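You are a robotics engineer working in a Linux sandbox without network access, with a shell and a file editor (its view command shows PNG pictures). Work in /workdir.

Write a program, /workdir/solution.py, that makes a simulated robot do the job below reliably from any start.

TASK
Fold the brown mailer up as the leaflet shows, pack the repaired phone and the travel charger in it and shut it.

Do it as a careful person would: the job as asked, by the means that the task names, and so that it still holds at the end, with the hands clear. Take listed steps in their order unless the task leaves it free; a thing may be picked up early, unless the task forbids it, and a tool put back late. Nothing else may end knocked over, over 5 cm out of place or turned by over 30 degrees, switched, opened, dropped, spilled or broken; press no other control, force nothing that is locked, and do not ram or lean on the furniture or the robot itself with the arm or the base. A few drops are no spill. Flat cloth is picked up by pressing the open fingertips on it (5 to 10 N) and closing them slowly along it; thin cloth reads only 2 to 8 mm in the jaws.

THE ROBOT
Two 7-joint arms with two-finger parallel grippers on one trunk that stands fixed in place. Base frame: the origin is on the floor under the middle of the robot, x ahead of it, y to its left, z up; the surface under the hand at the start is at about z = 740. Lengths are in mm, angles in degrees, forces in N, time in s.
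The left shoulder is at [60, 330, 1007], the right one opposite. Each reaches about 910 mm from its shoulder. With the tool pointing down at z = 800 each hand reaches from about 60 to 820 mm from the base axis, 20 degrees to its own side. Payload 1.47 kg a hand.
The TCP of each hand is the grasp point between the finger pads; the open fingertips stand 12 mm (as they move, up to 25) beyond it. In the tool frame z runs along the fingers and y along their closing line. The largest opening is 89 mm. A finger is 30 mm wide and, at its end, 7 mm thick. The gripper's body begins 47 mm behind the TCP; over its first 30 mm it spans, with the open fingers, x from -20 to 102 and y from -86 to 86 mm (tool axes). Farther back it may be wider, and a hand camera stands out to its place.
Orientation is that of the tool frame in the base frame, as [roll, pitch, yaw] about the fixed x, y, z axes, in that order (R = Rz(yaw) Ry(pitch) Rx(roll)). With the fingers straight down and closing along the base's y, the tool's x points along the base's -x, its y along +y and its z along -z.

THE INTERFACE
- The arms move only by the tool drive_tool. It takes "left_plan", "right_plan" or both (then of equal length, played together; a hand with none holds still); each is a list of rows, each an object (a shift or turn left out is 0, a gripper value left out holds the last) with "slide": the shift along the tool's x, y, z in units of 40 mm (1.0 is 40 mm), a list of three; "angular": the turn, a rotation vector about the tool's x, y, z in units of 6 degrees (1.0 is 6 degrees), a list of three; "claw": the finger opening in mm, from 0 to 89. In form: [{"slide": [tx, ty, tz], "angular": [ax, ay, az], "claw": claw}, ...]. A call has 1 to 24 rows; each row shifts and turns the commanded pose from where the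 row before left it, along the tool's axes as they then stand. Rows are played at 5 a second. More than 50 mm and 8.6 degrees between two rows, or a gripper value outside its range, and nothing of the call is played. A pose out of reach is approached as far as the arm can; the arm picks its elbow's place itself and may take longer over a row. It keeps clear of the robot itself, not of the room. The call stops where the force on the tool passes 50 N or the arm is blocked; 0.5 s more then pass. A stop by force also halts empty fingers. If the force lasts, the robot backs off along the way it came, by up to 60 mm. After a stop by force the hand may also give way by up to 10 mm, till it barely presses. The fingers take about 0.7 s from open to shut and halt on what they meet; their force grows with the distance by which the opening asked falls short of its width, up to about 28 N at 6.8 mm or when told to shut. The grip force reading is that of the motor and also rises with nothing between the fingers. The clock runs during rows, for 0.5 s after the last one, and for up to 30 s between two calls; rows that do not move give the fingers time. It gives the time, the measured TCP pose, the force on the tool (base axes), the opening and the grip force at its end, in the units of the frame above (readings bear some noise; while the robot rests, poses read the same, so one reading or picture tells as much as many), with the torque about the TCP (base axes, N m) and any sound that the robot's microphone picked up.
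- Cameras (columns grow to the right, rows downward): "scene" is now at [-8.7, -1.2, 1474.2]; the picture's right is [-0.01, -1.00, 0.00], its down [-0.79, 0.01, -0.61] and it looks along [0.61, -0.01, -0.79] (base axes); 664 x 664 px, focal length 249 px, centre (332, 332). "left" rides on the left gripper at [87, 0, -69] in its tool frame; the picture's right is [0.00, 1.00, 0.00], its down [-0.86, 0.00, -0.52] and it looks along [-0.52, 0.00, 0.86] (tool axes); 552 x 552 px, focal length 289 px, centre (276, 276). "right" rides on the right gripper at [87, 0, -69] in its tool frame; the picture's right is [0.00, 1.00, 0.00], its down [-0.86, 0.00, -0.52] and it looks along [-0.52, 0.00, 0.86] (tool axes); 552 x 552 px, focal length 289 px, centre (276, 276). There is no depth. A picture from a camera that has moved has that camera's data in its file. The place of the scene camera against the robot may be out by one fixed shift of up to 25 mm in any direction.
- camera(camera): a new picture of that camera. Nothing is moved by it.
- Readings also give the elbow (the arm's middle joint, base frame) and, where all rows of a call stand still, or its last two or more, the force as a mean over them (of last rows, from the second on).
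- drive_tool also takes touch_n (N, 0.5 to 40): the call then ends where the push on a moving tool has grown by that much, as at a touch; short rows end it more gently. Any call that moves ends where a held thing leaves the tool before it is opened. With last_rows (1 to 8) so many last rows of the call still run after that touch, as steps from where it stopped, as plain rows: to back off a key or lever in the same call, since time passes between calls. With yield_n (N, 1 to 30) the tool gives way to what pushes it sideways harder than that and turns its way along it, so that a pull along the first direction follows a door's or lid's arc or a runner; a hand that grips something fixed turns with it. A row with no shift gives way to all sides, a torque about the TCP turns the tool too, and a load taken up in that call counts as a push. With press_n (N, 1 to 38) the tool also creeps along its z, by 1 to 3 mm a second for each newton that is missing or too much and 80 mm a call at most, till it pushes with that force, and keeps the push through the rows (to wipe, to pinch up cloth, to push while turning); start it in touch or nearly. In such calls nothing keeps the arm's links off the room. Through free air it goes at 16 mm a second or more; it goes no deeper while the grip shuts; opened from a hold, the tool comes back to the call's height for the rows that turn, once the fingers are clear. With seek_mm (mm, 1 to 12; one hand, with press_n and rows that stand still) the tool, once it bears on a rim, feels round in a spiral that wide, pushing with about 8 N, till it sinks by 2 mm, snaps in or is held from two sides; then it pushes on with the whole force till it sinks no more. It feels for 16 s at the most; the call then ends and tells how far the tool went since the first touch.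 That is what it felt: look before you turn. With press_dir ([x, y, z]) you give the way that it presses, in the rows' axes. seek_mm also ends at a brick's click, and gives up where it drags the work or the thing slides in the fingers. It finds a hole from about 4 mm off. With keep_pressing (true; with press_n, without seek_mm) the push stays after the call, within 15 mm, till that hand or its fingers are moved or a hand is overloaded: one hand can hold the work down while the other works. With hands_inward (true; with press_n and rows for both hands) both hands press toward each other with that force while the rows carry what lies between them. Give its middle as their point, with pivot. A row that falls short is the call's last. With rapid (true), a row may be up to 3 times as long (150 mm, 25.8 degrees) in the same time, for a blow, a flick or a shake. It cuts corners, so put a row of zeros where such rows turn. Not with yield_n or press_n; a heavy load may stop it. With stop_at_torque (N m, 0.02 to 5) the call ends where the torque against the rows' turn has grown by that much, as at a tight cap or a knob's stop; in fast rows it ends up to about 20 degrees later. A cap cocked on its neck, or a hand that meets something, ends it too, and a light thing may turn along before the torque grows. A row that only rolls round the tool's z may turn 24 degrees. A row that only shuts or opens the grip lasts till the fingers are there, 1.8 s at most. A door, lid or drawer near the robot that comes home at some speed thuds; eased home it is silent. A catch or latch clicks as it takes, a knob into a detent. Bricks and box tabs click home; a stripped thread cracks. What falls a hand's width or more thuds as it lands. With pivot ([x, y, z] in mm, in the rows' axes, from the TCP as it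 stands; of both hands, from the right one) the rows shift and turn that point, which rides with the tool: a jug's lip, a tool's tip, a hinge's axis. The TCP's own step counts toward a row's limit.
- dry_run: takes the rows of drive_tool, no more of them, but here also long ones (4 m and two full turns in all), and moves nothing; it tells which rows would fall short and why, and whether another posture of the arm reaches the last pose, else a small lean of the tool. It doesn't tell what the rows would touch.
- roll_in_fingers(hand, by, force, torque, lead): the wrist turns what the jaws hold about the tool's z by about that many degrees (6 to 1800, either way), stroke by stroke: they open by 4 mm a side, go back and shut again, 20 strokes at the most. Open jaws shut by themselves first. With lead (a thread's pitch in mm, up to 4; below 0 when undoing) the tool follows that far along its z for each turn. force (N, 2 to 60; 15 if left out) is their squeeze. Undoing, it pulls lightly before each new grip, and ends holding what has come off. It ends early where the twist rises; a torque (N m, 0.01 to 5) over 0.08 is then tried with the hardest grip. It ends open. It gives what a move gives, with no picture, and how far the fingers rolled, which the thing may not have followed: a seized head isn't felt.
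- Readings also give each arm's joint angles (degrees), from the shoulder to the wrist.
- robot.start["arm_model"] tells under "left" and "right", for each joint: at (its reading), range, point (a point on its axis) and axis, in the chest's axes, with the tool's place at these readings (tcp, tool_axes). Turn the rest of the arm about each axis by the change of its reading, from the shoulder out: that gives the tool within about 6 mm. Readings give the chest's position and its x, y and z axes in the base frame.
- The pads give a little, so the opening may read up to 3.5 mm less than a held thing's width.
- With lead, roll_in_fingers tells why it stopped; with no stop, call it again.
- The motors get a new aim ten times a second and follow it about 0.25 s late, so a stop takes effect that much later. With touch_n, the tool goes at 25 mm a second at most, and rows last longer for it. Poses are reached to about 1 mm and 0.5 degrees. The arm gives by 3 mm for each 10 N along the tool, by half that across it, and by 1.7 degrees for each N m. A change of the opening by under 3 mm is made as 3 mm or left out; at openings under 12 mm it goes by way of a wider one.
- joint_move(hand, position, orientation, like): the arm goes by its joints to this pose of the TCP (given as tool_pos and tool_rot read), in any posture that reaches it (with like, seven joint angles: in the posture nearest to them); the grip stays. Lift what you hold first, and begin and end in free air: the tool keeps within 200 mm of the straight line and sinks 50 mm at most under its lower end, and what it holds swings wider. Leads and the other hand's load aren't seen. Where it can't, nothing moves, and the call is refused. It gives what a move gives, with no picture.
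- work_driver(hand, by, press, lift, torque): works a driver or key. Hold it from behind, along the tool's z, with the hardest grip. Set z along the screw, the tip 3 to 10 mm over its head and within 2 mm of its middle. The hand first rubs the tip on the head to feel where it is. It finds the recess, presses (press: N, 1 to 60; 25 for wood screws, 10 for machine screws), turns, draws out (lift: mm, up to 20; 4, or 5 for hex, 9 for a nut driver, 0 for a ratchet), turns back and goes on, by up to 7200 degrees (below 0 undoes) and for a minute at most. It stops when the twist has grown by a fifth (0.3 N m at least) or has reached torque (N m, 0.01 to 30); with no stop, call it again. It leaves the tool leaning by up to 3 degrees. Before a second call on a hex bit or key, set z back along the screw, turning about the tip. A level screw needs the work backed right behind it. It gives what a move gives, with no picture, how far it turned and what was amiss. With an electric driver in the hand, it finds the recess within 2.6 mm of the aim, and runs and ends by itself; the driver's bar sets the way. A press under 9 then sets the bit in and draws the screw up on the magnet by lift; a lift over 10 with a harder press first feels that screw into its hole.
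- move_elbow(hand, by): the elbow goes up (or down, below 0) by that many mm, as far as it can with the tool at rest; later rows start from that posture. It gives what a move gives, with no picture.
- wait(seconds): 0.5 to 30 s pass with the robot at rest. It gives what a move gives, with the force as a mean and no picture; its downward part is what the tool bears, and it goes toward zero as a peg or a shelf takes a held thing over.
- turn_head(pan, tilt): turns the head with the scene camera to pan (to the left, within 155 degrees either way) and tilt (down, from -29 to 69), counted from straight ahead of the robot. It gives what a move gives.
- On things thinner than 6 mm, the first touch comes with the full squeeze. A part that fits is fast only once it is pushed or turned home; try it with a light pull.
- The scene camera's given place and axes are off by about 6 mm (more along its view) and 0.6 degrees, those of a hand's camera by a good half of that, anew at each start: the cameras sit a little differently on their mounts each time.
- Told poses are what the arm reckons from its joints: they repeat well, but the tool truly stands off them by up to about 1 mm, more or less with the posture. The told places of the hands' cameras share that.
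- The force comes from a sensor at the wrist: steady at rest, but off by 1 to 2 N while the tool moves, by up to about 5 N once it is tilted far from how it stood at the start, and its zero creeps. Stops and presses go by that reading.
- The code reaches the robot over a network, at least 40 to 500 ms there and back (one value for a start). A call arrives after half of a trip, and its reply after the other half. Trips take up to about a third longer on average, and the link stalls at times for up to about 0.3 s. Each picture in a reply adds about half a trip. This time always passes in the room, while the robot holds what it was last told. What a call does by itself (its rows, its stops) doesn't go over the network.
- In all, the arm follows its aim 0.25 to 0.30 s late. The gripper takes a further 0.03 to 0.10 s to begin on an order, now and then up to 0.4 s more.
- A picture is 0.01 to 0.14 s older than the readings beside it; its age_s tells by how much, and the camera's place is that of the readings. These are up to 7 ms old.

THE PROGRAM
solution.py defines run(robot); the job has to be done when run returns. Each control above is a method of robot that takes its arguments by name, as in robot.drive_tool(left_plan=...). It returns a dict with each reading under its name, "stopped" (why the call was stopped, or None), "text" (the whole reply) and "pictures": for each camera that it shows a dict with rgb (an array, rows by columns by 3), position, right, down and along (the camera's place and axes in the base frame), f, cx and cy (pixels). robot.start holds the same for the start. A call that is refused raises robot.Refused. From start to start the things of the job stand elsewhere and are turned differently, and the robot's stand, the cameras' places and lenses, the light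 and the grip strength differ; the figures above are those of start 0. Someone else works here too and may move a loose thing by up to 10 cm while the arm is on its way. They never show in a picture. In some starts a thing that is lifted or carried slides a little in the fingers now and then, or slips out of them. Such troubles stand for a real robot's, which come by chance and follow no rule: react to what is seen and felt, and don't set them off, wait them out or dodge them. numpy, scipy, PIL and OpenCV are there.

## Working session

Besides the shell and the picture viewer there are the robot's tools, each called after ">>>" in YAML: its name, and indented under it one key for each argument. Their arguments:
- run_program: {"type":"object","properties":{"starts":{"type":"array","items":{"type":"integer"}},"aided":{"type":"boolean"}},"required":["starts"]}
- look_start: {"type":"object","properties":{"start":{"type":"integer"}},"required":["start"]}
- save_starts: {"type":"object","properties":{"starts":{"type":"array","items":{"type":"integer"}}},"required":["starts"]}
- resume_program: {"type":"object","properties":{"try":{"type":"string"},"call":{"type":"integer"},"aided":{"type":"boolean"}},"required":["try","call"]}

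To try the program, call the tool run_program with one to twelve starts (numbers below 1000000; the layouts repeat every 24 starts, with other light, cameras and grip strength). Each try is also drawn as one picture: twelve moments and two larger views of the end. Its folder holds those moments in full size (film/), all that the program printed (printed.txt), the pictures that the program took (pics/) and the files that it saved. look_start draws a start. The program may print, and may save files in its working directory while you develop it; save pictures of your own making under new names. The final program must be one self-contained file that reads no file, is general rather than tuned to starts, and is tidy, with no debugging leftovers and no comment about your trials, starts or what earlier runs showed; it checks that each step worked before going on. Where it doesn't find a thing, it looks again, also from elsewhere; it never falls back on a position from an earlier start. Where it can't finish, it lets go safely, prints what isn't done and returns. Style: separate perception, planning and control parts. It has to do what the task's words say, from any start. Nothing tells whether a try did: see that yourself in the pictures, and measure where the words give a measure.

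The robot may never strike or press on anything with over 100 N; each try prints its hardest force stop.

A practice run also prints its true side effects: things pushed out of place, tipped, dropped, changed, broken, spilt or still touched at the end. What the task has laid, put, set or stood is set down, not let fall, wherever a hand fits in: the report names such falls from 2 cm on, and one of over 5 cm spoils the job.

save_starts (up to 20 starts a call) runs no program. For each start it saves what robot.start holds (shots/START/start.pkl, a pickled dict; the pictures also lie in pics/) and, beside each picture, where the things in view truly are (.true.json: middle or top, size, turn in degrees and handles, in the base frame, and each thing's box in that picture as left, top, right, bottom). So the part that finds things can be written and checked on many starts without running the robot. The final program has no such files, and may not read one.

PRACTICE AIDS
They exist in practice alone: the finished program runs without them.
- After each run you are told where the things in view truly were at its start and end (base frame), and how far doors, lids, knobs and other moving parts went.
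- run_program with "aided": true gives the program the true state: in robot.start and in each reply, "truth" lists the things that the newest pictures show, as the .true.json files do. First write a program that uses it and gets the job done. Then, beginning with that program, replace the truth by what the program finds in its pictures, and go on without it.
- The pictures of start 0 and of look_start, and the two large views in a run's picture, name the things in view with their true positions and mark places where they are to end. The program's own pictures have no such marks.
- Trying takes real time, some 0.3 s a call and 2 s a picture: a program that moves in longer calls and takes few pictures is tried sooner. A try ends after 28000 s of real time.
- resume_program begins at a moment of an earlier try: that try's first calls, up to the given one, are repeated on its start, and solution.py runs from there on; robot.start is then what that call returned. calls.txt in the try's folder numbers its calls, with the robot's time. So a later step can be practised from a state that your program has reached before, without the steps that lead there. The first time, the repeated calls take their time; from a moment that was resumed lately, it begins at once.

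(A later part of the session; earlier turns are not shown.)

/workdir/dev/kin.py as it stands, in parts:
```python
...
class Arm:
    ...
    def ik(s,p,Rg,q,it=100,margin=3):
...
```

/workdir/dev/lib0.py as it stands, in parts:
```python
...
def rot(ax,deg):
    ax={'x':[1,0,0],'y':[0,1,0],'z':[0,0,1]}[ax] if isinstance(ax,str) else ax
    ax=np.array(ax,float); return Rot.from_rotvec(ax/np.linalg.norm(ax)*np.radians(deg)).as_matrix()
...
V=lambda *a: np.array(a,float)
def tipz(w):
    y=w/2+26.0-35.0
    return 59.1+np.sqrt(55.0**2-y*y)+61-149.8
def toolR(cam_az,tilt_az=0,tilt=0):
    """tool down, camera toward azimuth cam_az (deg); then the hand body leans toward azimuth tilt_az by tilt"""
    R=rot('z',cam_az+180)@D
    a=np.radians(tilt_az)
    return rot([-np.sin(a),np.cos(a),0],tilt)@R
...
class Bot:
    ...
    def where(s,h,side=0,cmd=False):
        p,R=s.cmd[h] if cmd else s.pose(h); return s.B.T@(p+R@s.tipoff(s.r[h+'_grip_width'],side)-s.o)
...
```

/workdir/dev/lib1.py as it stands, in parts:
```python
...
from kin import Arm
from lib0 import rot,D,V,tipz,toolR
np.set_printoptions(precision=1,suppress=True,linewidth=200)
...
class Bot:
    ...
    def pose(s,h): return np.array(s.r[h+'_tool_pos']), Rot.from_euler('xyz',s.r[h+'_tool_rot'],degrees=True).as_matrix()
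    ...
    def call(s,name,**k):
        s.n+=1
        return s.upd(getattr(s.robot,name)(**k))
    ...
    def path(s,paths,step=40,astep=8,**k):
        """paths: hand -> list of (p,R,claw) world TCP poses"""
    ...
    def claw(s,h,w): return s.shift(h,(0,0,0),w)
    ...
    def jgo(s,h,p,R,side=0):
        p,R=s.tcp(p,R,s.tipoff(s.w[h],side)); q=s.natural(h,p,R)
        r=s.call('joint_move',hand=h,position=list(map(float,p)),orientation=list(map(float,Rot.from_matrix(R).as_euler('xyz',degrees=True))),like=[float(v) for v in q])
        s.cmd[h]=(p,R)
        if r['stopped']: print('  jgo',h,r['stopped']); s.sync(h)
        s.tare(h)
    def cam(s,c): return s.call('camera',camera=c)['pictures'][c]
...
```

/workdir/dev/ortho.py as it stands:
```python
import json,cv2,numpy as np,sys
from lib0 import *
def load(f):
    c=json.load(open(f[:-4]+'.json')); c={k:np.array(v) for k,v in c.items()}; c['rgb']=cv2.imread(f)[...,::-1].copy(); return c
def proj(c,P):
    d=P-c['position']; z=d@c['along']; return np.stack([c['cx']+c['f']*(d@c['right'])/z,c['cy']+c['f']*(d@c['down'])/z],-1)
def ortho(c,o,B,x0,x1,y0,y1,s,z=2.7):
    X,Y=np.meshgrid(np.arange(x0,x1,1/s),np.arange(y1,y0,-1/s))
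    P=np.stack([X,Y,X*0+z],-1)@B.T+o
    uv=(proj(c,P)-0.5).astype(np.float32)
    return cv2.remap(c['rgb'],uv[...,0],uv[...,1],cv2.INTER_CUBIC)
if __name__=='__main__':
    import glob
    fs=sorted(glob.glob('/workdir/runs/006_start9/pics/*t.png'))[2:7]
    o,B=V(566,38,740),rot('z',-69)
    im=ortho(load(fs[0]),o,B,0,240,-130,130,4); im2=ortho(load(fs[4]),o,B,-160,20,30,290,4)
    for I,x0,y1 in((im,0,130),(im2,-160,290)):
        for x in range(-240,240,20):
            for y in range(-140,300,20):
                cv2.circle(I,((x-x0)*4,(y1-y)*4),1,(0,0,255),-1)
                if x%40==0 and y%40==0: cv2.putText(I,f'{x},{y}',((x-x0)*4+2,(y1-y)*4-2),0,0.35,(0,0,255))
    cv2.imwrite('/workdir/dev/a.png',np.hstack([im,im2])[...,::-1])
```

View /workdir/start0/pics/000_scene.png

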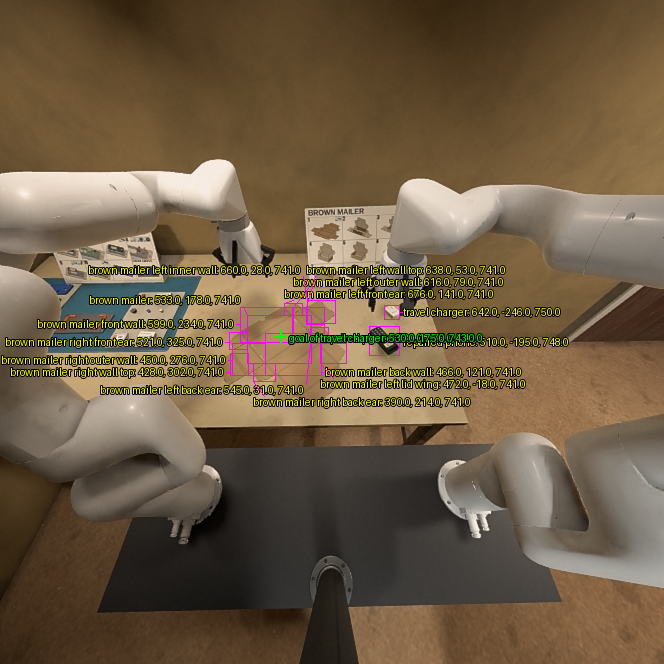

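```bash
cd /workdir; ls -la pics dev; ls runs/029_start9 runs/029_start9/pics runs/029_start9/film; cat runs/029_start9/printed.txt; python -c "
import json
d=json.load(open('shots/9/pics/000_scene.true.json'))
for t in (d if isinstance(d,list) else d.get('things',d)): print(t)
" | cut -c1-420 | head -40
```

```text
dev:
total 16568
drwxr-xr-x 3 agent agent    4096 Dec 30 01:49 .
drwxr-xr-x 7 agent agent    4096 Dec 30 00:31 ..
drwxr-xr-x 2 agent agent    4096 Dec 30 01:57 __pycache__
-rw-r--r-- 1 agent agent 3150210 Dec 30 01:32 a.png
-rw-r--r-- 1 agent agent     779 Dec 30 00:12 geo.py
-rw-r--r-- 1 agent agent    1744 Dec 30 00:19 kin.py
-rw-r--r-- 1 agent agent    6689 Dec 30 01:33 lib0.py
-rw-r--r-- 1 agent agent    7606 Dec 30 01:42 lib1.py
-rw-r--r-- 1 agent agent 3220760 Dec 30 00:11 m0.png
-rw-r--r-- 1 agent agent 3450154 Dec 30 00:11 m1.png
-rw-r--r-- 1 agent agent 3366554 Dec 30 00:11 m2.png
-rw-r--r-- 1 agent agent 3705875 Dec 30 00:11 m3.png
-rw-r--r-- 1 agent agent     463 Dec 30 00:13 mont.py
-rw-r--r-- 1 agent agent     536 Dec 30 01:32 o1.py
-rw-r--r-- 1 agent agent    1183 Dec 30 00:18 ortho.py
-rw-r--r-- 1 agent agent    5082 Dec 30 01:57 steps.py
-rw-r--r-- 1 agent agent     442 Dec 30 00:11 summ.py

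pics:
total 8
drwxr-xr-x 2 agent agent 4096 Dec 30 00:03 .
drwxr-xr-x 7 agent agent 4096 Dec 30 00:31 ..
runs/029_start9:
calls.txt
film
film.png
pics
printed.txt
solution.py

runs/029_start9/film:
00_77s.png
01_84s.png
02_104s.png
03_109s.png
04_113s.png
05_121s.png
06_139s.png
07_148s.png
08_166s.png
09_176s.png
10_201s.png
11_201s.png

runs/029_start9/pics:
091_scene.json
091_scene.png
122_right.json
122_right.png
132_scene.json
132_scene.png
  SHORT right hand out of reach, approached as far as the arm can: row 14 (row 14: the arm is stretched; short by 7.0 mm and 1.0 degrees)
[3] under l[-31.8  -1.3   2.9] F[-1.  -0.1 19.9] r[168.  189.8  96.6] F[-0.   1.4 -0.7]   FW=84 BW=21 LFE=-1 RFE=-1
[4] a30 r[109.6 170.4  65.9] F[-0.   1.3 -0.8]   BW=17 L=-2 RLW=-2
[5] a50 r[107.5 141.4 101. ] F[-0.   1.5 -0.9]   
[6] a70 r[ 97.3  99.8 119.3] F[-0.2  1.3 -0.8]   
[7] a90 r[ 79.7  56.2 117. ] F[-0.3  1.1 -0.6]   
[9] back   
[19] hold l[-194.7    0.7    7.4] F[ 0.3 -0.8 26.1] box[-0.2 -2. ] -1  BW=19 RLW=-1
[20] a30+ r[ 80.2  55.3 117.3] F[-0.4  1.  -0.4]   
[21] a90+ r[ 68.2  18.3 103.4] F[-0.1  0.7 -0.8]   
[22] a110+ r[ 63.3 -13.9  80.8] F[-0.1  0.7 -0.5]   
[23] 135 r[ 61.2 -19.5  74.6] F[-0.1  0.3 -0.5]   
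[24] 139 r[ 60.7 -24.   69.3] F[-0.1  0.7 -0.2]   
[25] held r[ 60.6 -23.9  69.4] F[-0.2  0.7 -0.1]   
[27] rest   
[29] at ear r[130.1  81.6  23.5] F[-0.2  1.1 -0.8]   
[30] e40 r[126.1  31.9  22.5] F[ 0.1  1.  -0.7]   
[31] e90 r[96.3 17.1 22.8] F[ 0.1  1.  -0.7]   
[32] e120 r[76.4 23.  23.2] F[ 0.2  0.8 -0.6]   
[33] e132 r[68.7 27.8 22.7] F[-0.1  0.5 -0.5]   
[35] rest   
{'name': 'brown mailer', 'centre': [566.0, 38.0, 741.0], 'size': [196.0, 113.0, 3.0], 'yaw': -69.0, 'tilt': 0, 'foot_top_z': [740.0, 743.0], 'box': [236, 308, 311, 362]}
{'name': 'repaired phone', 'centre': [728.0, -282.0, 748.0], 'size': [49.0, 114.0, 16.0], 'yaw': 112.0, 'tilt': 0, 'foot_top_z': [740.0, 756.0], 'box': [345, 266, 375, 292]}
{'name': 'brown mailer inside', 'top': [569.0, 40.0, 743.0], 'size': [152.0, 86.0], 'yaw': -69.0}
{'name': 'travel charger', 'centre': [763.0, -177.0, 750.0], 'size': [38.0, 52.0, 20.0], 'yaw': -32.0, 'tilt': 0, 'foot_top_z': [740.0, 760.0], 'box': [320, 270, 337, 283]}
{'name': 'brown mailer left front ear', 'centre': [443.0, 120.0, 741.0], 'handles': [[440.0, 140.0, 741.0]], 'moves': 'turns', 'axis': [0.93, 0.36, 0.0], 'pivot': [450.0, 96.0, 741.0], 'now': -0.0, 'shut_open': [90.0, 0.0], 'box': [237, 362, 261, 382]}
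{'name': 'brown mailer left wall top', 'centre': [508.0, 191.0, 741.0], 'moves': 'turns', 'axis': [0.93, 0.36, 0.0], 'pivot': [509.0, 187.0, 741.0], 'now': 0.0, 'shut_open': [90.0, 0.0], 'box': [215, 345, 231, 373]}
{'name': 'brown mailer left inner wall', 'centre': [496.0, 222.0, 741.0], 'handles': [[488.0, 242.0, 741.0]], 'moves': 'turns', 'axis': [0.93, 0.36, 0.0], 'pivot': [507.0, 194.0, 741.0], 'now': 0.0, 'shut_open': [90.0, 0.0], 'box': [196, 346, 229, 383]}
{'name': 'brown mailer left outer wall', 'centre': [520.0, 159.0, 741.0], 'moves': 'turns', 'axis': [0.93, 0.36, 0.0], 'pivot': [531.0, 130.0, 741.0], 'now': -0.0, 'shut_open': [90.0, 0.0], 'box': [216, 335, 252, 373]}
{'name': 'brown mailer front wall', 'centre': [485.0, 8.0, 741.0], 'moves': 'turns', 'axis': [-0.36, 0.93, 0.0], 'pivot': [513.0, 18.0, 741.0], 'now': 0.0, 'shut_open': [90.0, 0.0], 'box': [253, 331, 321, 377]}
{'name': 'brown mailer left back ear', 'centre': [603.0, 181.0, 741.0], 'handles': [[592.0, 198.0, 741.0]], 'moves': 'turns', 'axis': [0.93, 0.36, 0.0], 'pivot': [614.0, 158.0, 741.0], 'now': 0.0, 'shut_open': [90.0, 0.0], 'box': [216, 322, 236, 342]}
{'name': 'brown mailer right front ear', 'centre': [528.0, -104.0, 741.0], 'handles': [[539.0, -121.0, 741.0]], 'moves': 'turns', 'axis': [-0.93, -0.36, 0.0], 'pivot': [517.0, -82.0, 741.0], 'now': -0.0, 'shut_open': [90.0, 0.0], 'box': [311, 325, 332, 344]}
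{'name': 'brown mailer back wall', 'centre': [647.0, 69.0, 741.0], 'moves': 'turns', 'axis': [0.36, -0.93, 0.0], 'pivot': [618.0, 58.0, 741.0], 'now': -0.0, 'shut_open': [90.0, 0.0], 'box': [229, 297, 291, 334]}
{'name': 'brown mailer left lid wing', 'centre': [688.0, 202.0, 741.0], 'handles': [[691.0, 226.0, 741.0]], 'moves': 'turns', 'axis': [0.93, 0.36, 0.0], 'pivot': [694.0, 180.0, 741.0], 'now': 0.0, 'shut_open': [90.0, 0.0], 'box': [207, 301, 231, 322]}
{'name': 'brown mailer right inner wall', 'centre': [635.0, -145.0, 741.0], 'handles': [[643.0, -166.0, 741.0]], 'moves': 'turns', 'axis': [-0.93, -0.36, 0.0], 'pivot': [625.0, -117.0, 741.0], 'now': 0.0, 'shut_open': [90.0, 0.0], 'box': [311, 293, 343, 320]}
{'name': 'brown mailer right wall top', 'centre': [624.0, -114.0, 741.0], 'moves': 'turns', 'axis': [-0.93, -0.36, 0.0], 'pivot': [622.0, -111.0, 741.0], 'now': 0.0, 'shut_open': [90.0, 0.0], 'box': [309, 300, 329, 322]}
{'name': 'brown mailer lid', 'centre': [727.0, 100.0, 741.0], 'moves': 'turns', 'axis': [0.36, -0.93, 0.0], 'pivot': [675.0, 80.0, 741.0], 'now': -0.0, 'shut_open': [90.0, 0.0], 'box': [219, 279, 281, 321]}
```

```bash
cd /workdir; cat > solution.py <<'E'
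import sys; sys.path.insert(0,'/workdir/dev')
from steps import *
def run(robot):
    b=Bot(robot); b.o=V(0,0,0); b.B=np.eye(3)
    # left hand down, camera toward +y (away from the right hand), right camera looks along +y
    b.jgo(L,(480,170,960),toolR(90))
    R=toolR(180,-90,60); 
    R=toolR(90,-90,58)
    R=rot('x',121)@toolR(90)
    p=V(480,-20,1030)-R@V(87,0,-69)+R@V(0,0,12)
    b.jgo(Rt,p,R)
    for w in (89,49,0):
        b.claw(L,w); b.call('wait',seconds=.5); c=b.cam('right'); print(w,b.pose(L),c['position'],c['along'],b.r['left_grip_width'])
E
python -c "import matplotlib" ; python -c "import mujoco"; pip list 2>/dev/null | head -20
```

```text
Traceback (most recent call last):
  File "<string>", line 1, in <module>
    import matplotlib
ModuleNotFoundError: No module named 'matplotlib'
```

>>> run_program:
  starts: [9]
  aided: true

```text
start 9: the program crashed; ended at 6 s after 2 calls; force stops 0; side effects: none; picture: runs/030_start9/film.png
truly, at the start (base frame, mm): brown mailer middle [566.0, 38.0, 741.0], turned -69.0 degrees; repaired phone middle [728.0, -282.0, 748.0], turned 112.0 degrees; brown mailer inside top [569.0, 40.0, 743.0], turned -69.0 degrees; travel charger middle [763.0, -177.0, 750.0], turned -32.0 degrees; brown mailer left front ear middle [443.0, 120.0, 741.0], turned to -0.0 degrees (shut 90.0, open 0.0); brown mailer left wall top middle [508.0, 191.0, 741.0], turned to 0.0 degrees (shut 90.0, open 0.0); brown mailer left inner wall middle [496.0, 222.0, 741.0], turned to 0.0 degrees (shut 90.0, open 0.0); brown mailer left outer wall middle [520.0, 159.0, 741.0], turned to -0.0 degrees (shut 90.0, open 0.0); brown mailer front wall middle [485.0, 8.0, 741.0], turned to 0.0 degrees (shut 90.0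, open 0.0); brown mailer left back ear middle [603.0, 181.0, 741.0], turned to 0.0 degrees (shut 90.0, open 0.0); brown mailer right front ear middle [528.0, -104.0, 741.0], turned to -0.0 degrees (shut 90.0, open 0.0); brown mailer back wall middle [647.0, 69.0, 741.0], turned to -0.0 degrees (shut 90.0, open 0.0); brown mailer left lid wing middle [688.0, 202.0, 741.0], turned to 0.0 degrees (shut 90.0, open 0.0); brown mailer right inner wall middle [635.0, -145.0, 741.0], turned to 0.0 degrees (shut 90.0, open 0.0); brown mailer right wall top middle [624.0, -114.0, 741.0], turned to 0.0 degrees (shut 90.0, open 0.0); brown mailer lid middle [727.0, 100.0, 741.0], turned to -0.0 degrees (shut 90.0, open 0.0)
truly, at the end (base frame, mm): brown mailer middle [566.0, 38.0, 741.0], turned -69.0 degrees; repaired phone middle [728.0, -282.0, 748.0], turned 112.0 degrees; brown mailer inside top [569.0, 40.0, 743.0], turned -69.0 degrees; travel charger middle [763.0, -177.0, 750.0], turned -32.0 degrees; brown mailer left wall top middle [508.0, 191.0, 741.0], turned to 0.0 degrees (shut 90.0, open 0.0); brown mailer left outer wall middle [520.0, 159.0, 741.0], turned to -0.0 degrees (shut 90.0, open 0.0); brown mailer left inner wall middle [496.0, 222.0, 741.0], turned to 0.0 degrees (shut 90.0, open 0.0); brown mailer left front ear middle [443.0, 120.0, 741.0], turned to -0.0 degrees (shut 90.0, open 0.0); brown mailer left back ear middle [603.0, 181.0, 741.0], turned to 0.0 degrees (shut 90.0, open 0.0); brown mailer front wall middle [485.0, 8.0, 741.0], turned to 0.0 degrees (shut 90.0, open 0.0); brown mailer back wall middle [647.0, 69.0, 741.0], turned to -0.0 degrees (shut 90.0, open 0.0); brown mailer left lid wing middle [688.0, 202.0, 741.0], turned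 to 0.0 degrees (shut 90.0, open 0.0); brown mailer lid middle [727.0, 100.0, 741.0], turned to -0.0 degrees (shut 90.0, open 0.0); brown mailer right front ear middle [528.0, -104.0, 741.0], turned to -0.0 degrees (shut 90.0, open 0.0); brown mailer right outer wall middle [611.0, -82.0, 741.0], turned to -0.0 degrees (shut 90.0, open 0.0); brown mailer right back ear middle [688.0, -43.0, 741.0], turned to 0.0 degrees (shut 90.0, open 0.0)
truly, parts that move: brown mailer left front ear turns from 90 (shut) to 0 (open) degrees: -0 at the start, -0 to -0 on the way, -0 at the end; brown mailer left wall top turns from 90 (shut) to 0 (open) degrees: 0 at the start, 0 to 0 on the way, 0 at the end; brown mailer left inner wall turns from 90 (shut) to 0 (open) degrees: 0 at the start, 0 to 0 on the way, 0 at the end; brown mailer left outer wall turns from 90 (shut) to 0 (open) degrees: -0 at the start, -0 to -0 on the way, -0 at the end; brown mailer front wall turns from 90 (shut) to 0 (open) degrees: 0 at the start, 0 to 0 on the way, 0 at the end; brown mailer left back ear turns from 90 (shut) to 0 (open) degrees: 0 at the start, 0 to 0 on the way, 0 at the end; brown mailer right front ear turns from 90 (shut) to 0 (open) degrees: -0 at the start, -0 to -0 on the way, -0 at the end; brown mailer back wall turns from 90 (shut) to 0 (open) degrees: -0 at the start, -0 to -0 on the way, -0 at the end
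Traceback (most recent call last):
  File "solution.py", line 11, in run
    b.jgo(Rt,p,R)
    ~~~~~^^^^^^^^
  File "/workdir/dev/lib1.py", line 109, in jgo
    r=s.call('joint_move',hand=h,position=list(map(float,p)),orientation=list(map(float,Rot.from_matrix(R).as_euler('xyz',degrees=True))),like=[float(v) for v in q])
  File "/workdir/dev/lib1.py", line 32, in call
    return s.upd(getattr(s.robot,name)(**k))
                 ~~~~~~~~~~~~~~~~~~~~~^^^^^
Refused: it found no way there; nothing moved
```

```bash
cd /workdir; cat > solution.py <<'E'
import sys; sys.path.insert(0,'/workdir/dev')
from steps import *
def run(robot):
    b=Bot(robot); b.o=V(0,0,0); b.B=np.eye(3)
    # left hand pointing -y, its camera ahead (+x); right camera looks from the robot's side
    b.jgo(Rt,(430,-300,1000),toolR(180))
    b.call('turn_head',pan=0,tilt=40)
    for nm,R in (('a',toolR(0,90,90)),):
        R=rot('y',40)@R
        b.jgo(L,(200,-60,1300),R)
    for w in (89,49,0):
        b.claw(L,w); b.call('wait',seconds=.5); c=b.cam('scene'); print(w,b.r['left_tool_pos'],b.r['left_tool_rot'],b.r['left_grip_width'])
E
```

```text
(no output)
```

>>> run_program:
  starts: [9]
  aided: true

```text
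start 9: the program ran to its end; ended at 13 s after 12 calls; force stops 0; side effects: none; picture: runs/031_start9/film.png
truly, at the start (base frame, mm): brown mailer middle [566.0, 38.0, 741.0], turned -69.0 degrees; repaired phone middle [728.0, -282.0, 748.0], turned 112.0 degrees; brown mailer inside top [569.0, 40.0, 743.0], turned -69.0 degrees; travel charger middle [763.0, -177.0, 750.0], turned -32.0 degrees; brown mailer left front ear middle [443.0, 120.0, 741.0], turned to -0.0 degrees (shut 90.0, open 0.0); brown mailer left wall top middle [508.0, 191.0, 741.0], turned to 0.0 degrees (shut 90.0, open 0.0); brown mailer left inner wall middle [496.0, 222.0, 741.0], turned to 0.0 degrees (shut 90.0, open 0.0); brown mailer left outer wall middle [520.0, 159.0, 741.0], turned to -0.0 degrees (shut 90.0, open 0.0); brown mailer front wall middle [485.0, 8.0, 741.0], turned to 0.0 degrees (shut 90.0, open 0.0); brown mailer left back ear middle [603.0, 181.0, 741.0], turned to 0.0 degrees (shut 90.0, open 0.0); brown mailer right front ear middle [528.0, -104.0, 741.0], turned to -0.0 degrees (shut 90.0, open 0.0); brown mailer back wall middle [647.0, 69.0, 741.0], turned to -0.0 degrees (shut 90.0, open 0.0); brown mailer left lid wing middle [688.0, 202.0, 741.0], turned to 0.0 degrees (shut 90.0, open 0.0); brown mailer right inner wall middle [635.0, -145.0, 741.0], turned to 0.0 degrees (shut 90.0, open 0.0); brown mailer right wall top middle [624.0, -114.0, 741.0], turned to 0.0 degrees (shut 90.0, open 0.0); brown mailer lid middle [727.0, 100.0, 741.0], turned to -0.0 degrees (shut 90.0, open 0.0)
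truly, at the end (base frame, mm): brown mailer middle [566.0, 38.0, 741.0], turned -69.0 degrees; repaired phone middle [728.0, -282.0, 748.0], turned 112.0 degrees; brown mailer inside top [569.0, 40.0, 743.0], turned -69.0 degrees; travel charger middle [763.0, -177.0, 750.0], turned -32.0 degrees; brown mailer right front ear middle [528.0, -104.0, 741.0], turned to -0.0 degrees (shut 90.0, open 0.0); brown mailer right inner wall middle [635.0, -145.0, 741.0], turned to 0.0 degrees (shut 90.0, open 0.0); brown mailer right wall top middle [624.0, -114.0, 741.0], turned to 0.0 degrees (shut 90.0, open 0.0); brown mailer right outer wall middle [611.0, -82.0, 741.0], turned to -0.0 degrees (shut 90.0, open 0.0); brown mailer front wall middle [485.0, 8.0, 741.0], turned to 0.0 degrees (shut 90.0, open 0.0)
truly, parts that move: brown mailer left front ear turns from 90 (shut) to 0 (open) degrees: -0 at the start, -0 to -0 on the way, -0 at the end; brown mailer left wall top turns from 90 (shut) to 0 (open) degrees: 0 at the start, 0 to 0 on the way, 0 at the end; brown mailer left inner wall turns from 90 (shut) to 0 (open) degrees: 0 at the start, 0 to 0 on the way, 0 at the end; brown mailer left outer wall turns from 90 (shut) to 0 (open) degrees: -0 at the start, -0 to -0 on the way, -0 at the end; brown mailer front wall turns from 90 (shut) to 0 (open) degrees: 0 at the start, 0 to 0 on the way, 0 at the end; brown mailer left back ear turns from 90 (shut) to 0 (open) degrees: 0 at the start, 0 to 0 on the way, 0 at the end; brown mailer right front ear turns from 90 (shut) to 0 (open) degrees: -0 at the start, -0 to -0 on the way, -0 at the end; brown mailer back wall turns from 90 (shut) to 0 (open) degrees: -0 at the start, -0 to -0 on the way, -0 at the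 end
89 [199.7, -47.3, 1299.5] [90.0, 40.1, 0.0] 88.7
49 [199.7, -47.3, 1299.5] [90.0, 40.1, 0.0] 48.8
0 [199.7, -47.3, 1299.5] [90.0, 40.1, 0.0] 0.0
```

```bash
cd /workdir/dev; cat > fing.py <<'E'
from ortho import *
import glob
fs=sorted(glob.glob('/workdir/runs/031_start9/pics/*scene.png'))[-3:]
p=V(199.7,-47.3,1299.5); R=Rot.from_euler('xyz',[90,40.1,0],degrees=True).as_matrix()
B=np.stack([R[:,1],R[:,2],R[:,0]],1); ims=[]
for f in fs:
    im=ortho(load(f),p,B,-100,100,-170,40,2.6,z=0).copy()
    for x in range(-100,100,20):
        for y in range(-160,41,20):
            cv2.circle(im,(int((x+100)*2.6),int((40-y)*2.6)),1+(x==0 or y==0),(255,0,0),-1)
    ims.append(im)
cv2.imwrite('a.png',np.hstack(ims)[...,::-1])
E
python fing.py
```

```text
(no output)
```

View /workdir/dev/a.png

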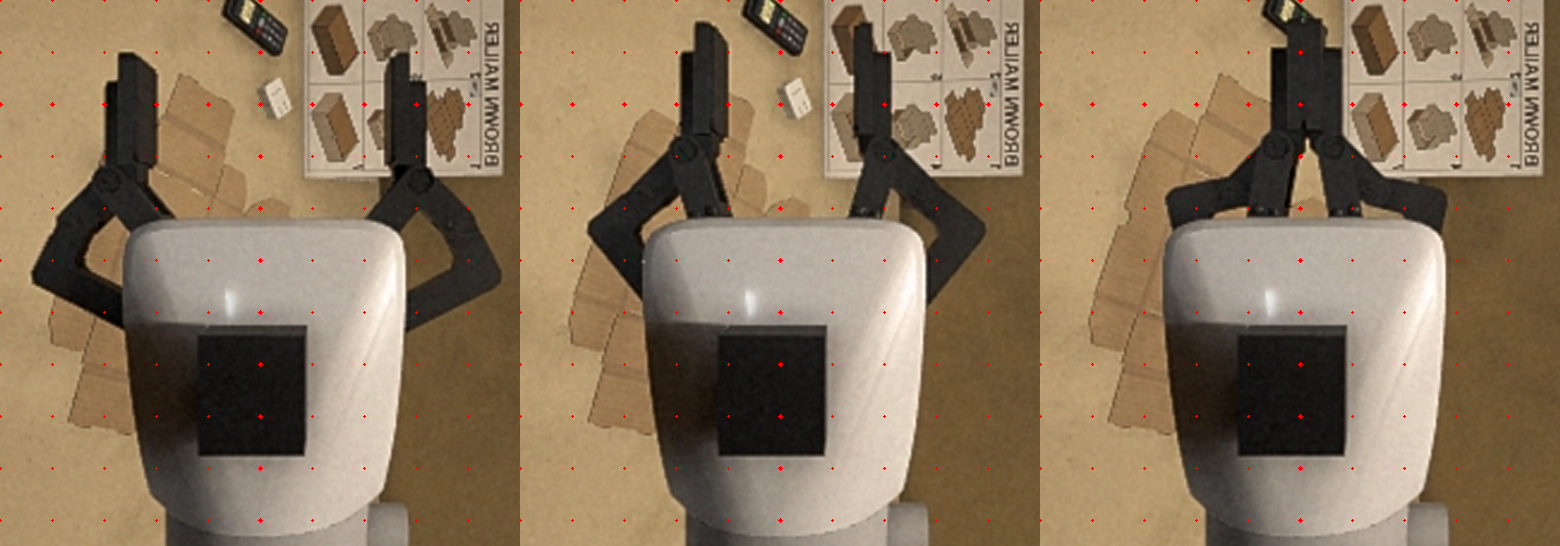

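```bash
cd /workdir/dev; cat > model.py <<'E'
import numpy as np, cv2, pickle
from lib0 import rot,V,tipz,toolR,Rot
from kin import Arm
T=2.7
def rect(x0,x1,y0,y1): return [(x0,y0),(x1,y0),(x1,y1),(x0,y1)]
def spec():
    S={'B':(None,None,None,rect(-98.3,98.3,-56.5,56.5)),
       'FW':('B',(0,-56.5),(-1,0),rect(-95,95,-117,-56.5)),
       'BW':('B',(0,56.5),(1,0),rect(-95,95,56.5,117.4)),
       'L':('BW',(0,117.4),(1,0),rect(-87,87,117.4,227.2)),
       'TF':('L',(0,227.2),(1,0),[(-80,227.2),(80,227.2),(80,262),(74,276),(60,281.5),(-60,281.5),(-74,276),(-80,262)])}
    for n,s in (('L',-1),('R',1)):
        m=lambda P,sy=1:[(s*x,sy*y) for x,y in P]; ax=(0,-s)
        ear=[(95,59.5),(147,59.5),(147,101),(124,115),(95,116)]
        S[n+'FE']=('FW',(s*95,0),ax,m(ear,-1)); S[n+'BE']=('BW',(s*95,0),ax,m(ear))
        S[n+'OW']=('B',(s*98.3,0),ax,m(rect(98.3,159.3,-58,58)))
        S[n+'WT']=(n+'OW',(s*159.3,0),ax,m(rect(159.3,166.1,-56,56)))
        S[n+'IW']=(n+'WT',(s*166.1,0),ax,m([(166.1,-55.5),(226.3,-52.5),(226.3,52.5),(166.1,55.5)]))
        S[n+'LW']=('L',(s*87,0),ax,m([(87,120.5),(105,127),(125,145),(137,168),(137,203),(87,220)]))
    return S
S=spec()
def frames(A):
    F={}
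    for n,(par,p,ax,poly) in S.items():
        if par is None: F[n]=(np.eye(3),V(0,0,T/2)); continue
        R0,t0=F[par]; R=rot([*ax,0],A.get(n,0)); p=V(*p,0)
        F[n]=(R0@R,t0+R0@(p-R@p))
    return F
def polys(A): return {n:np.c_[np.array(S[n][3]),np.zeros(len(S[n][3]))]@R.T+t for n,(R,t) in frames(A).items()}
def on(A,n,x,y,z=0):
    R,t=frames(A)[n]; return R@V(x,y,z)+t
def seg(a,b,d=2.5):
    a,b=V(*a),V(*b); return a+(b-a)*np.linspace(0,1,int(np.linalg.norm(b-a)/d)+2)[:,None]
def extr(outl,xs):
    P=np.vstack([seg(a,b) for a,b in zip(outl,outl[1:])]); return np.vstack([np.c_[np.full(len(P),x),P] for x in xs])
def hand(w):
    t=tipz(w); h=w/2; E=(np.interp(w,(0,49,89),(52,73,86)),np.interp(w,(0,49,89),(-38,-56,-73))); out={}
    for s,nm in ((1,'+'),(-1,'-')):
        m=lambda P:[(s*y,z) for y,z in P]
        out['tip'+nm]=extr(m([(h,t-11),(h,t),(h+6.5,t),(h+7,t-11)]),np.linspace(-15,15,9))
        out['fin'+nm]=extr(m([(h,t-11),(h,t-43),(h+13,t-43),(h+13,t-11)]),np.linspace(-15,15,7))
        out['lnk'+nm]=np.vstack([extr(m([(h+13,t-43),(h+18,t-48),E,(45,-95)]),(-8,0,8)),extr(m([(h+8,t-45),(h+18,t-48),(25,-50)]),(-19,0,19))])
    ring=lambda x,y,z:np.vstack([seg(a,b,5) for a,b in zip([(-x,-y,z),(x,-y,z),(x,y,z),(-x,y,z)],[(x,-y,z),(x,y,z),(-x,y,z),(-x,-y,z)])])
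    out['body']=np.vstack([ring(x,45,-48) for x in (0,10,20)]+[ring(np.interp(z,(-160,-110,-77,-48),(38,36,21,20)),50 if z>-130 else 43,z) for z in range(-52,-260,-6)])
    out['cam']=np.vstack([ring(15,16,z)+V(87,0,0) for z in range(-90,-54,5)]+[seg((30,0,-85),(80,0,-85))])
    return out
def pdist(P,R,t,poly):
    Q=(P-t)@R; a=np.array(poly,float); b=np.roll(a,-1,0); d=b-a
    q=Q[:,None,:2]-a; u=np.clip((q*d).sum(-1)/(d*d).sum(-1),0,1); e=np.linalg.norm(q-u[...,None]*d,axis=-1).min(1)
    cr=d[:,0]*q[...,1]-d[:,1]*q[...,0]; ins=(cr>=0).all(1)|(cr<=0).all(1)
    return np.hypot(np.where(ins,0,e),Q[:,2])-T/2
def placed(p,R,w,side=0):
    o=V(*p)-R@V(0,side*w/2,tipz(w)); return {k:v@R.T+o for k,v in hand(w).items()}
def clear(p,R,w,A,side=0,lim=6):
    H=placed(p,R,w,side); F=frames(A); out=[]
    for k,P in H.items():
        if P[:,2].min()<lim: out.append((P[:,2].min(),k,'tab'))
        for n in S:
            d=pdist(P,*F[n],S[n][3]).min()
            if d<lim: out.append((d,k,n))
    return ' '.join(f'{k}/{n}:{d:.0f}' for d,k,n in sorted(out))
M=pickle.load(open('/workdir/shots/0/start.pkl','rb')); ARM={h:Arm(M,h) for h in('left','right')}
def reach(h,p,R,w=0,side=0,o=(420,0),yaw=-90,q0=None):
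    B=rot('z',yaw); Rw=B@R; pw=V(*o,740)+B@V(*p)-Rw@V(0,side*w/2,tipz(w)); arm=ARM[h]; sg=-1 if h=='left' else 1
    az=np.arctan2(*(pw-Rw[:,2]*200-arm.pt[0])[1::-1]); best=None
    for q7 in (-2,0,2):
        for q5 in (0,-1,1):
            q,ok=arm.ik(pw,Rw,np.array([sg*az,0.3,0,1.8,q5,1.0,q7]),it=60)
            if ok:
                c=abs(q[2])+0.3*abs(q[6])+0.3*abs(q[4])
                if best is None or c<best[0]: best=(c,q)
    return None if best is None else np.degrees(best[1]).round().astype(int)
def render(A,hands,az=-60,el=30,s=1.2,sz=420,c=(40,20,70)):
    a,e=np.radians([az,el]); f=-V(np.cos(a)*np.cos(e),np.sin(a)*np.cos(e),np.sin(e)); r=np.cross(f,V(0,0,1)); r/=np.linalg.norm(r); u=np.cross(r,f)
    pts=[];col=[]
    for n,(R,t) in frames(A).items():
        poly=np.array(S[n][3],np.float32); lo,hi=poly.min(0),poly.max(0); X,Y=np.meshgrid(np.arange(lo[0],hi[0],.6/s),np.arange(lo[1],hi[1],.6/s)); P=np.c_[X.ravel(),Y.ravel()]
        d=np.roll(poly,-1,0)-poly; q=P[:,None]-poly; cr=(d[:,0]*q[...,1]-d[:,1]*q[...,0])/np.linalg.norm(d,axis=1); m=(cr>=0).all(1)|(cr<=0).all(1)
        ed=np.abs(cr[m]).min(1)<1/s; sh=.55+.45*abs(R[:,2]@V(.3,-.5,.8))
        pts.append(np.c_[P[m],np.zeros(m.sum())]@R.T+t); col.append(np.where(ed[:,None],V(30,40,60),(V(110,160,210) if R[:,2]@f<0 else V(70,120,190))*sh))
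    for H in hands:
        for k,P in H.items():
            for dd in (0,.8):
              for de in (0,.8):
                pts.append(P+r*dd/s+u*de/s); col.append(np.tile(V(0,0,255) if 'tip' in k else V(0,0,0) if k[:3] in('fin','lnk') else V(200,90,0),(len(P),1)))
    P=np.vstack(pts)-V(*c); C=np.vstack(col); o=np.argsort(-(P@f)); x=(P@r*s+sz/2).astype(int)[o]; y=(sz/2-P@u*s).astype(int)[o]; ok=(x>=0)&(x<sz)&(y>=0)&(y<sz)
    im=np.full((sz,sz,3),245,np.uint8); im[y[ok],x[ok]]=C[o][ok]; return im
E
cat > t1.py <<'E'
from model import *
def backpt(a):
    I=lambda *v: np.interp(a,(10,50,75,100,140),v)
    t=np.radians(a); r=I(132,132,125,112,105)
    return V(I(112,108,95,70,60),56.5+r*np.cos(t),1.35+r*np.sin(t)), toolR(I(-60,-45,-35,-35,-35),I(30,45,55,55,55),I(45,45,42,35,20))
ims=[]
for a in (10,20,35,50,65,80,100,120,138):
    p,R=backpt(a)
    for bw in range(140,0,-1):
        if '' and 0: pass
    # wall angle that the hand enforces
    H=placed(p,R,0); P=np.vstack(list(H.values())); m=(np.abs(P[:,0])<137)&(np.hypot(P[:,1]-56.5,P[:,2])<np.where(np.abs(P[:,0])<87,225,160))
    an=np.degrees(np.arctan2(P[m,2]-1.35,P[m,1]-56.5)); i=an.argmax(); A={'BW':an[i]+1,'FW':84}
    print(a,round(an[i]),P[m][i],clear(p,R,0,A,lim=10),[reach('right',p,R,o=(x,0)) is not None for x in (380,400,420,440)],reach('right',p,R,o=(400,0)))
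    if a in (20,50,100,138): ims.append(render(A,[H],az=0,el=10,c=(60,60,110),s=1))
cv2.imwrite('a.png',np.hstack(ims))
E
time python t1.py
```

```text
10 36 [126.4 185.6  93.8] lnk+/RLW:7 [True, True, True, True] [  7  48  -2  84  43  76 134]
20 35 [133.1 185.7  93.2] lnk+/RLW:4 fin+/RLW:4 [True, True, True, True] [  7  47  -2  82  41  80 134]
35 46 [134.1 165.4 114.9] fin+/RLW:3 [True, True, True, True] [  8  44  -2  81  38  85 133]
50 58 [117.6 129.7 119.4] fin+/RLW:1 tip+/RLW:5 [True, True, True, True] [ 10  40  -2  83  36  89 131]
65 72 [110.6  99.6 134.1] fin+/RLW:1 tip+/RLW:3 tip-/RLW:7 [True, True, True, True] [ 13  35  -2  88  33  89 129]
80 86 [ 99.5  65.1 126.1] tip+/RLW:1 fin+/RLW:2 tip-/RLW:5 tip+/L:8 fin+/L:9 [True, True, True, True] [ 12  29   3  96  29  85 129]
100 106 [ 79.2  24.1 115.4] tip+/L:1 tip-/L:4 fin+/L:5 tip+/RLW:6 tip-/RLW:6 fin+/RLW:8 [True, True, True, True] [ 18  20   2 109  28  74 131]
120 125 [ 74.  -11.1  98.3] tip+/L:1 tip-/L:3 tip-/RLW:8 fin+/L:8 tip+/RLW:9 [True, True, True, True] [ 24  12   1 122  26  63 135]
138 142 [ 69.3 -35.4  74.1] tip+/L:1 tip-/L:2 fin+/L:10 [True, True, True, True] [ 30   8   1 130  24  53 139]
real	0m3.751s
user	0m4.396s
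sys	0m0.169s
```

```bash
cd /workdir/dev; cat >> lib0.py <<'E'
def aim(body,cam):
    """tool frame whose body lies along `body` from the fingertips, with the camera toward `cam`"""
    z=-np.array(body,float); z/=np.linalg.norm(z); x=np.array(cam,float); x=x-z*(x@z); x/=np.linalg.norm(x)
    return np.stack([x,np.cross(z,x),z],1)
def sph(az,lean):
    a,l=np.radians([az,lean]); return V(np.sin(l)*np.cos(a),np.sin(l)*np.sin(a),np.cos(l))
def mirror(wps,sx):
    if sx>0: return wps
    M=np.diag([-1.,1,1]); return [(M@a[0],M@a[1]@np.diag([1.,-1,1]),*a[2:]) for a in wps]
E
sed -i 's/from lib0 import rot,V,tipz,toolR,Rot/from lib0 import rot,V,tipz,toolR,Rot,aim,sph,mirror/' model.py; sed -i 's/from lib0 import rot,D,V,tipz,toolR/from lib0 import rot,D,V,tipz,toolR,aim,sph,mirror/' lib1.py
cat > t1.py <<'E'
from model import *
def backpt(a):
    I=lambda *v: np.interp(a,(5,50,90,140),v)
    t=np.radians(a); r=190
    return V(I(62,62,62,62),56.5+r*np.cos(t),1.35+r*np.sin(t)), aim(sph(I(15,15,10,0),I(62,60,55,45)),V(0,-1,I(1.5,1,.5,.3)))
ims=[]
for a in (5,10,20,35,50,65,80,100,120,138):
    p,R=backpt(a)
    H=placed(p,R,0); P=np.vstack(list(H.values())); m=(np.abs(P[:,0])<137)&(np.hypot(P[:,1]-56.5,P[:,2])<np.where(np.abs(P[:,0])<80,225,164))
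    an=np.degrees(np.arctan2(P[m,2]-1.35,P[m,1]-56.5)); i=an.argmax(); A={'BW':an[i]+.5,'FW':84}
    print(a,round(an[i]),P[m][i],clear(p,R,0,A,lim=15),[reach('right',p,R,o=(x,0)) is not None for x in (380,400,420,440,460)],reach('right',p,R,o=(400,0)))
    if a in (10,50,100,138): ims.append(render(A,[H],az=20,el=10,c=(60,60,110),s=.8))
cv2.imwrite('a.png',np.hstack(ims))
E
python t1.py
```

```text
5 14 [ 78.6 252.8  49.7] fin+/TF:-0 tip-/tab:4 fin-/tab:6 fin-/TF:6 tip+/tab:7 tip+/TF:10 lnk+/TF:10 fin+/tab:12 tip-/TF:12 fin-/L:12 body/tab:15 [True, True, True, True, True] [   1   61    6   71   57   76 -164]
10 19 [ 78.6 250.3  66.2] fin+/TF:-0 fin-/TF:5 tip+/TF:9 tip-/TF:11 lnk+/TF:11 fin-/L:12 [True, True, True, True, True] [   1   59    6   73   57   76 -165]
20 28 [ 78.5 240.9  98.4] fin+/TF:0 fin-/TF:4 tip+/TF:7 tip-/TF:8 fin-/L:12 lnk+/TF:13 tip-/L:14 [True, True, True, True, True] [   1   53    6   78   57   76 -166]
35 41 [ 78.4 216.8 142.7] fin+/TF:1 fin-/TF:1 tip-/TF:4 tip+/TF:4 fin-/L:11 tip-/L:12 lnk+/TF:15 [True, True, True, True, True] [   1   43    6   87   58   76 -168]
50 56 [ 79.6 162.9 156.3] fin-/TF:0 fin+/TF:2 tip-/TF:2 tip+/TF:3 tip-/L:13 fin-/L:13 [True, True, True, True, True] [  -3   34   11   97   56   74 -171]
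65 70 [ 75.8 119.6 179. ] fin-/TF:0 tip-/TF:2 tip+/TF:4 fin+/TF:4 [False, False, False, True, True] None
80 85 [ 76.4  72.3 192.2] fin-/TF:0 tip-/TF:1 tip+/TF:4 fin+/TF:5 [True, True, True, False, False] [ 115  -53  -94  126    5   43 -147]
100 105 [ 76.7   6.3 190.6] fin-/TF:0 tip-/TF:1 tip+/TF:4 fin+/TF:7 [True, True, True, True, True] [ 11  -4   1 137  63  63 169]
120 124 [ 64.1 -54.7 164.8] tip-/TF:0 fin-/TF:1 tip+/TF:4 fin+/TF:9 [True, True, True, True, True] [ 19 -16   0 152  66  53 167]
138 142 [  64.3 -100.7  126.3] tip-/TF:0 fin-/TF:2 tip+/TF:5 fin+/TF:11 tip-/L:15 [True, True, True, True, True] [ 26 -23   2 162  73  42 162]
```

```bash
cd /workdir/dev; sed -i 's/aim(sph(I(15,15,10,0),I(62,60,55,45)),V(0,-1,I(1.5,1,.5,.3)))/aim(sph(I(20,15,10,5),I(62,58,52,45)),V(0,I(-.3,0,.2,.2),1))/' t1.py; python t1.py
```

```text
5 13 [ 78.7 260.5  49.5] fin+/TF:1 fin-/TF:3 tip-/tab:4 tip+/tab:5 fin-/tab:7 tip+/TF:9 tip-/TF:10 fin+/tab:10 lnk+/TF:11 fin-/L:12 [True, True, True, True, False] [   1   66    5   62   54   82 -146]
10 18 [ 78.6 258.6  65.9] fin+/TF:1 fin-/TF:2 tip-/TF:7 tip+/TF:8 fin-/L:11 lnk+/TF:11 tip-/L:15 [True, True, True, True, False] [   2   63    5   66   55   82 -144]
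20 27 [ 78.6 223.9  87. ] fin-/TF:-0 fin+/TF:1 tip-/TF:5 tip+/TF:7 lnk+/TF:12 fin-/L:12 [True, True, True, True, True] [   2   55    4   73   56   80 -140]
35 42 [ 78.8 202.  133.8] fin-/TF:0 tip-/TF:6 fin+/TF:7 tip+/TF:10 lnk-/TF:14 lnk+/TF:15 [True, True, True, True, True] [   3   44    3   85   57   78 -134]
50 57 [ 78.8 169.7 173.3] fin-/TF:0 tip-/TF:7 fin+/TF:11 tip+/TF:13 [True, True, True, True, True] [   4   33    2   97   59   76 -128]
65 70 [ 78.5 128.7 202.7] fin-/TF:1 tip-/TF:6 fin+/TF:13 tip+/TF:13 fin-/L:14 [True, True, True, True, True] [   6   21    1  109   59   72 -121]
80 84 [ 62.6  79.4 208.8] fin-/TF:0 tip-/TF:6 tip-/L:9 tip+/TF:12 fin-/L:13 fin+/TF:13 tip+/L:14 [True, True, True, True, True] [   9    9    0  121   60   69 -114]
100 104 [ 80.    9.8 186.8] fin-/TF:0 tip-/TF:3 tip+/TF:9 tip-/L:11 tip+/L:12 fin+/TF:12 [True, True, True, True, True] [  13   -4    0  136   60   62 -108]
120 124 [ 71.7 -47.6 156.5] tip-/TF:0 fin-/TF:1 tip+/TF:5 fin+/TF:10 tip+/L:11 tip-/L:12 [True, True, True, True, True] [  18  -15    0  150   63   55 -106]
138 142 [ 71.8 -94.2 119.5] tip-/TF:0 tip+/TF:3 fin-/TF:4 fin+/TF:10 tip+/L:10 tip-/L:14 [True, True, True, True, True] [  24  -20    1  160   69   46 -107]
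```

```bash
cd /workdir/dev; cat >> model.py <<'E'
def inside(Q,poly):
    a=np.array(poly,float); d=np.roll(a,-1,0)-a; q=Q[:,None,:2]-a; cr=d[:,0]*q[...,1]-d[:,1]*q[...,0]
    return (cr>=0).all(1)|(cr<=0).all(1)
def touch(A,n,uv,R,w=0,side=0,gap=0):
    """fingertip place at which the hand just touches the outer face of panel n near its point uv"""
    Rp,t=frames(A)[n]; p=Rp@V(*uv,0)+t
    Q=(np.vstack([v for k,v in placed(p,R,w,side).items() if k[:3] in('tip','fin')])-t)@Rp; m=inside(Q,S[n][3])
    return p-Rp[:,2]*(Q[m,2].max()+T/2+gap)
E
cat > plan.py <<'E'
from model import *
I=np.interp
def backpt(a):
    t=np.radians(a); r=190
    return V(62,56.5+r*np.cos(t),1.35+r*np.sin(t)), aim(sph(I(a,(5,90),(18,10)),I(a,(5,140),(62,45))),V(0,I(a,(5,50),(-.3,0)),1))
W={'FW':84,'BW':84}
def earpt(sy,e,gap=0):
    n='RBE' if sy>0 else 'RFE'; A={**W,n:e}
    R=aim(sph(I(e,(30,140),(0,-15)) if sy>0 else 0,I(e,(60,140),(48,35)) if sy>0 else 30),V(.15,-1,0))
    return touch(A,n,(133,sy*82),R,gap=gap),R,A
E4={**W,'RBE':84,'RFE':84,'LBE':84,'LFE':84}
def sidept(a):
    """a: 0..90 outer wall, 90..270 rolled further"""
    ow=min(a,90); f=a-ow; A={**E4,'ROW':ow,'RWT':min(f,90),'RIW':max(f-90,0)}
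    R=aim(sph(0,I(a,(30,90,180,235),(48,35,15,0))),V(.0,-1,0))
    return A,R
E
cat > t1.py <<'E'
from plan import *
for sy in(1,-1):
  for e in (0,20,45,70,90,120,140):
    p,R,A=earpt(sy,e); A={**A,**({'RBE':84} if sy<0 else {})}
    print(sy,e,p,clear(p,R,0,A,lim=12),reach('right',p,R),reach('left',*mirror([(p,R)],-1)[0]) is not None)
RH=aim(sph(180,20),V(-1,0,0)); print(clear(V(-40,-3,2.7+5),RH,0,{**E4,'LOW':90,'LWT':90,'LIW':90,'FW':90,'BW':90},lim=12),reach('left',V(-40,-3,8),RH))
E
python t1.py
```

```text
1 0 [133.   78.9  24.6] fin+/RBE:-0 tip+/RBE:2 fin-/RBE:3 tip-/RBE:3 lnk+/RLW:10 [  4  23   1 128  71  51 122] True
1 20 [136.8  63.   26.3] fin+/RBE:0 tip+/RBE:0 tip-/RBE:3 fin-/RBE:5 lnk+/RLW:11 [  4  21   1 132  71  51 120] True
1 45 [132.6  43.1  28.4] tip+/RBE:0 fin+/RBE:1 tip-/RBE:4 fin-/RBE:9 [  5  17   1 137  75  49 117] True
1 70 [118.   27.3  30.1] tip+/RBE:0 fin+/RBE:3 tip-/RBE:5 [  9  14   2 141  81  44 116] True
1 90 [101.4  21.4  30.7] tip+/RBE:-0 fin+/RBE:3 tip-/RBE:5 [ 18  11  -2 143  85  39 117] True
1 120 [87.  20.1 30.8] tip+/RBE:0 fin+/RBE:3 tip-/RBE:4 fin-/RBE:11 [ 24  10   0 143  86  30 120] True
1 140 [75.6 23.4 30.5] tip+/RBE:-0 tip-/RBE:3 fin+/RBE:3 fin-/RBE:8 [ 28  10   0 142  85  25 124] True
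-1 0 [133.  -77.4  24.8] fin+/RFE:0 fin-/RFE:0 tip-/RFE:1 tip+/RFE:1 [ 23  -4   2 159  70  29 134] True
-1 20 [136.8 -62.9  26.3] fin+/RFE:-0 tip+/RFE:0 tip-/RFE:2 fin-/RFE:3 [ 21  -2   1 157  67  30 134] True
-1 45 [133.9 -44.4  28.3] fin+/RFE:0 tip+/RFE:0 tip-/RFE:4 fin-/RFE:7 [ 21   0   0 154  65  31 135] True
-1 70 [120.5 -28.2  30. ] fin+/RFE:-0 tip+/RFE:0 tip-/RFE:5 fin-/RFE:10 [  11   24   -7  131 -121  -39  -55] True
-1 90 [103.2 -21.4  30.7] tip+/RFE:-0 fin+/RFE:-0 tip-/RFE:5 fin-/RFE:11 [  13   25   -7  128 -121  -39  -51] True
-1 120 [ 86.8 -20.3  30.8] tip+/RFE:-0 fin+/RFE:0 tip-/RFE:5 fin-/RFE:10 fin-/RBE:10 tip-/RBE:12 [  15   26   -7  127 -121  -38  -49] True
-1 140 [ 76.  -22.9  30.5] tip+/RFE:0 fin+/RFE:0 tip-/RFE:4 fin-/RFE:8 [  17   26   -6  127 -120  -38  -49] True
tip+/B:-0 tip-/B:-0 lnk-/FW:1 tip+/tab:3 tip-/tab:3 lnk+/L:6 lnk+/BW:6 body/L:8 body/LLW:8 body/LIW:9 body/LWT:9 lnk+/LIW:9 lnk-/LIW:9 lnk+/LWT:9 lnk-/LWT:9 body/FW:10 fin+/B:10 fin-/B:10 lnk+/LLW:12 [ 37  15   0 138  48  22  82]
```

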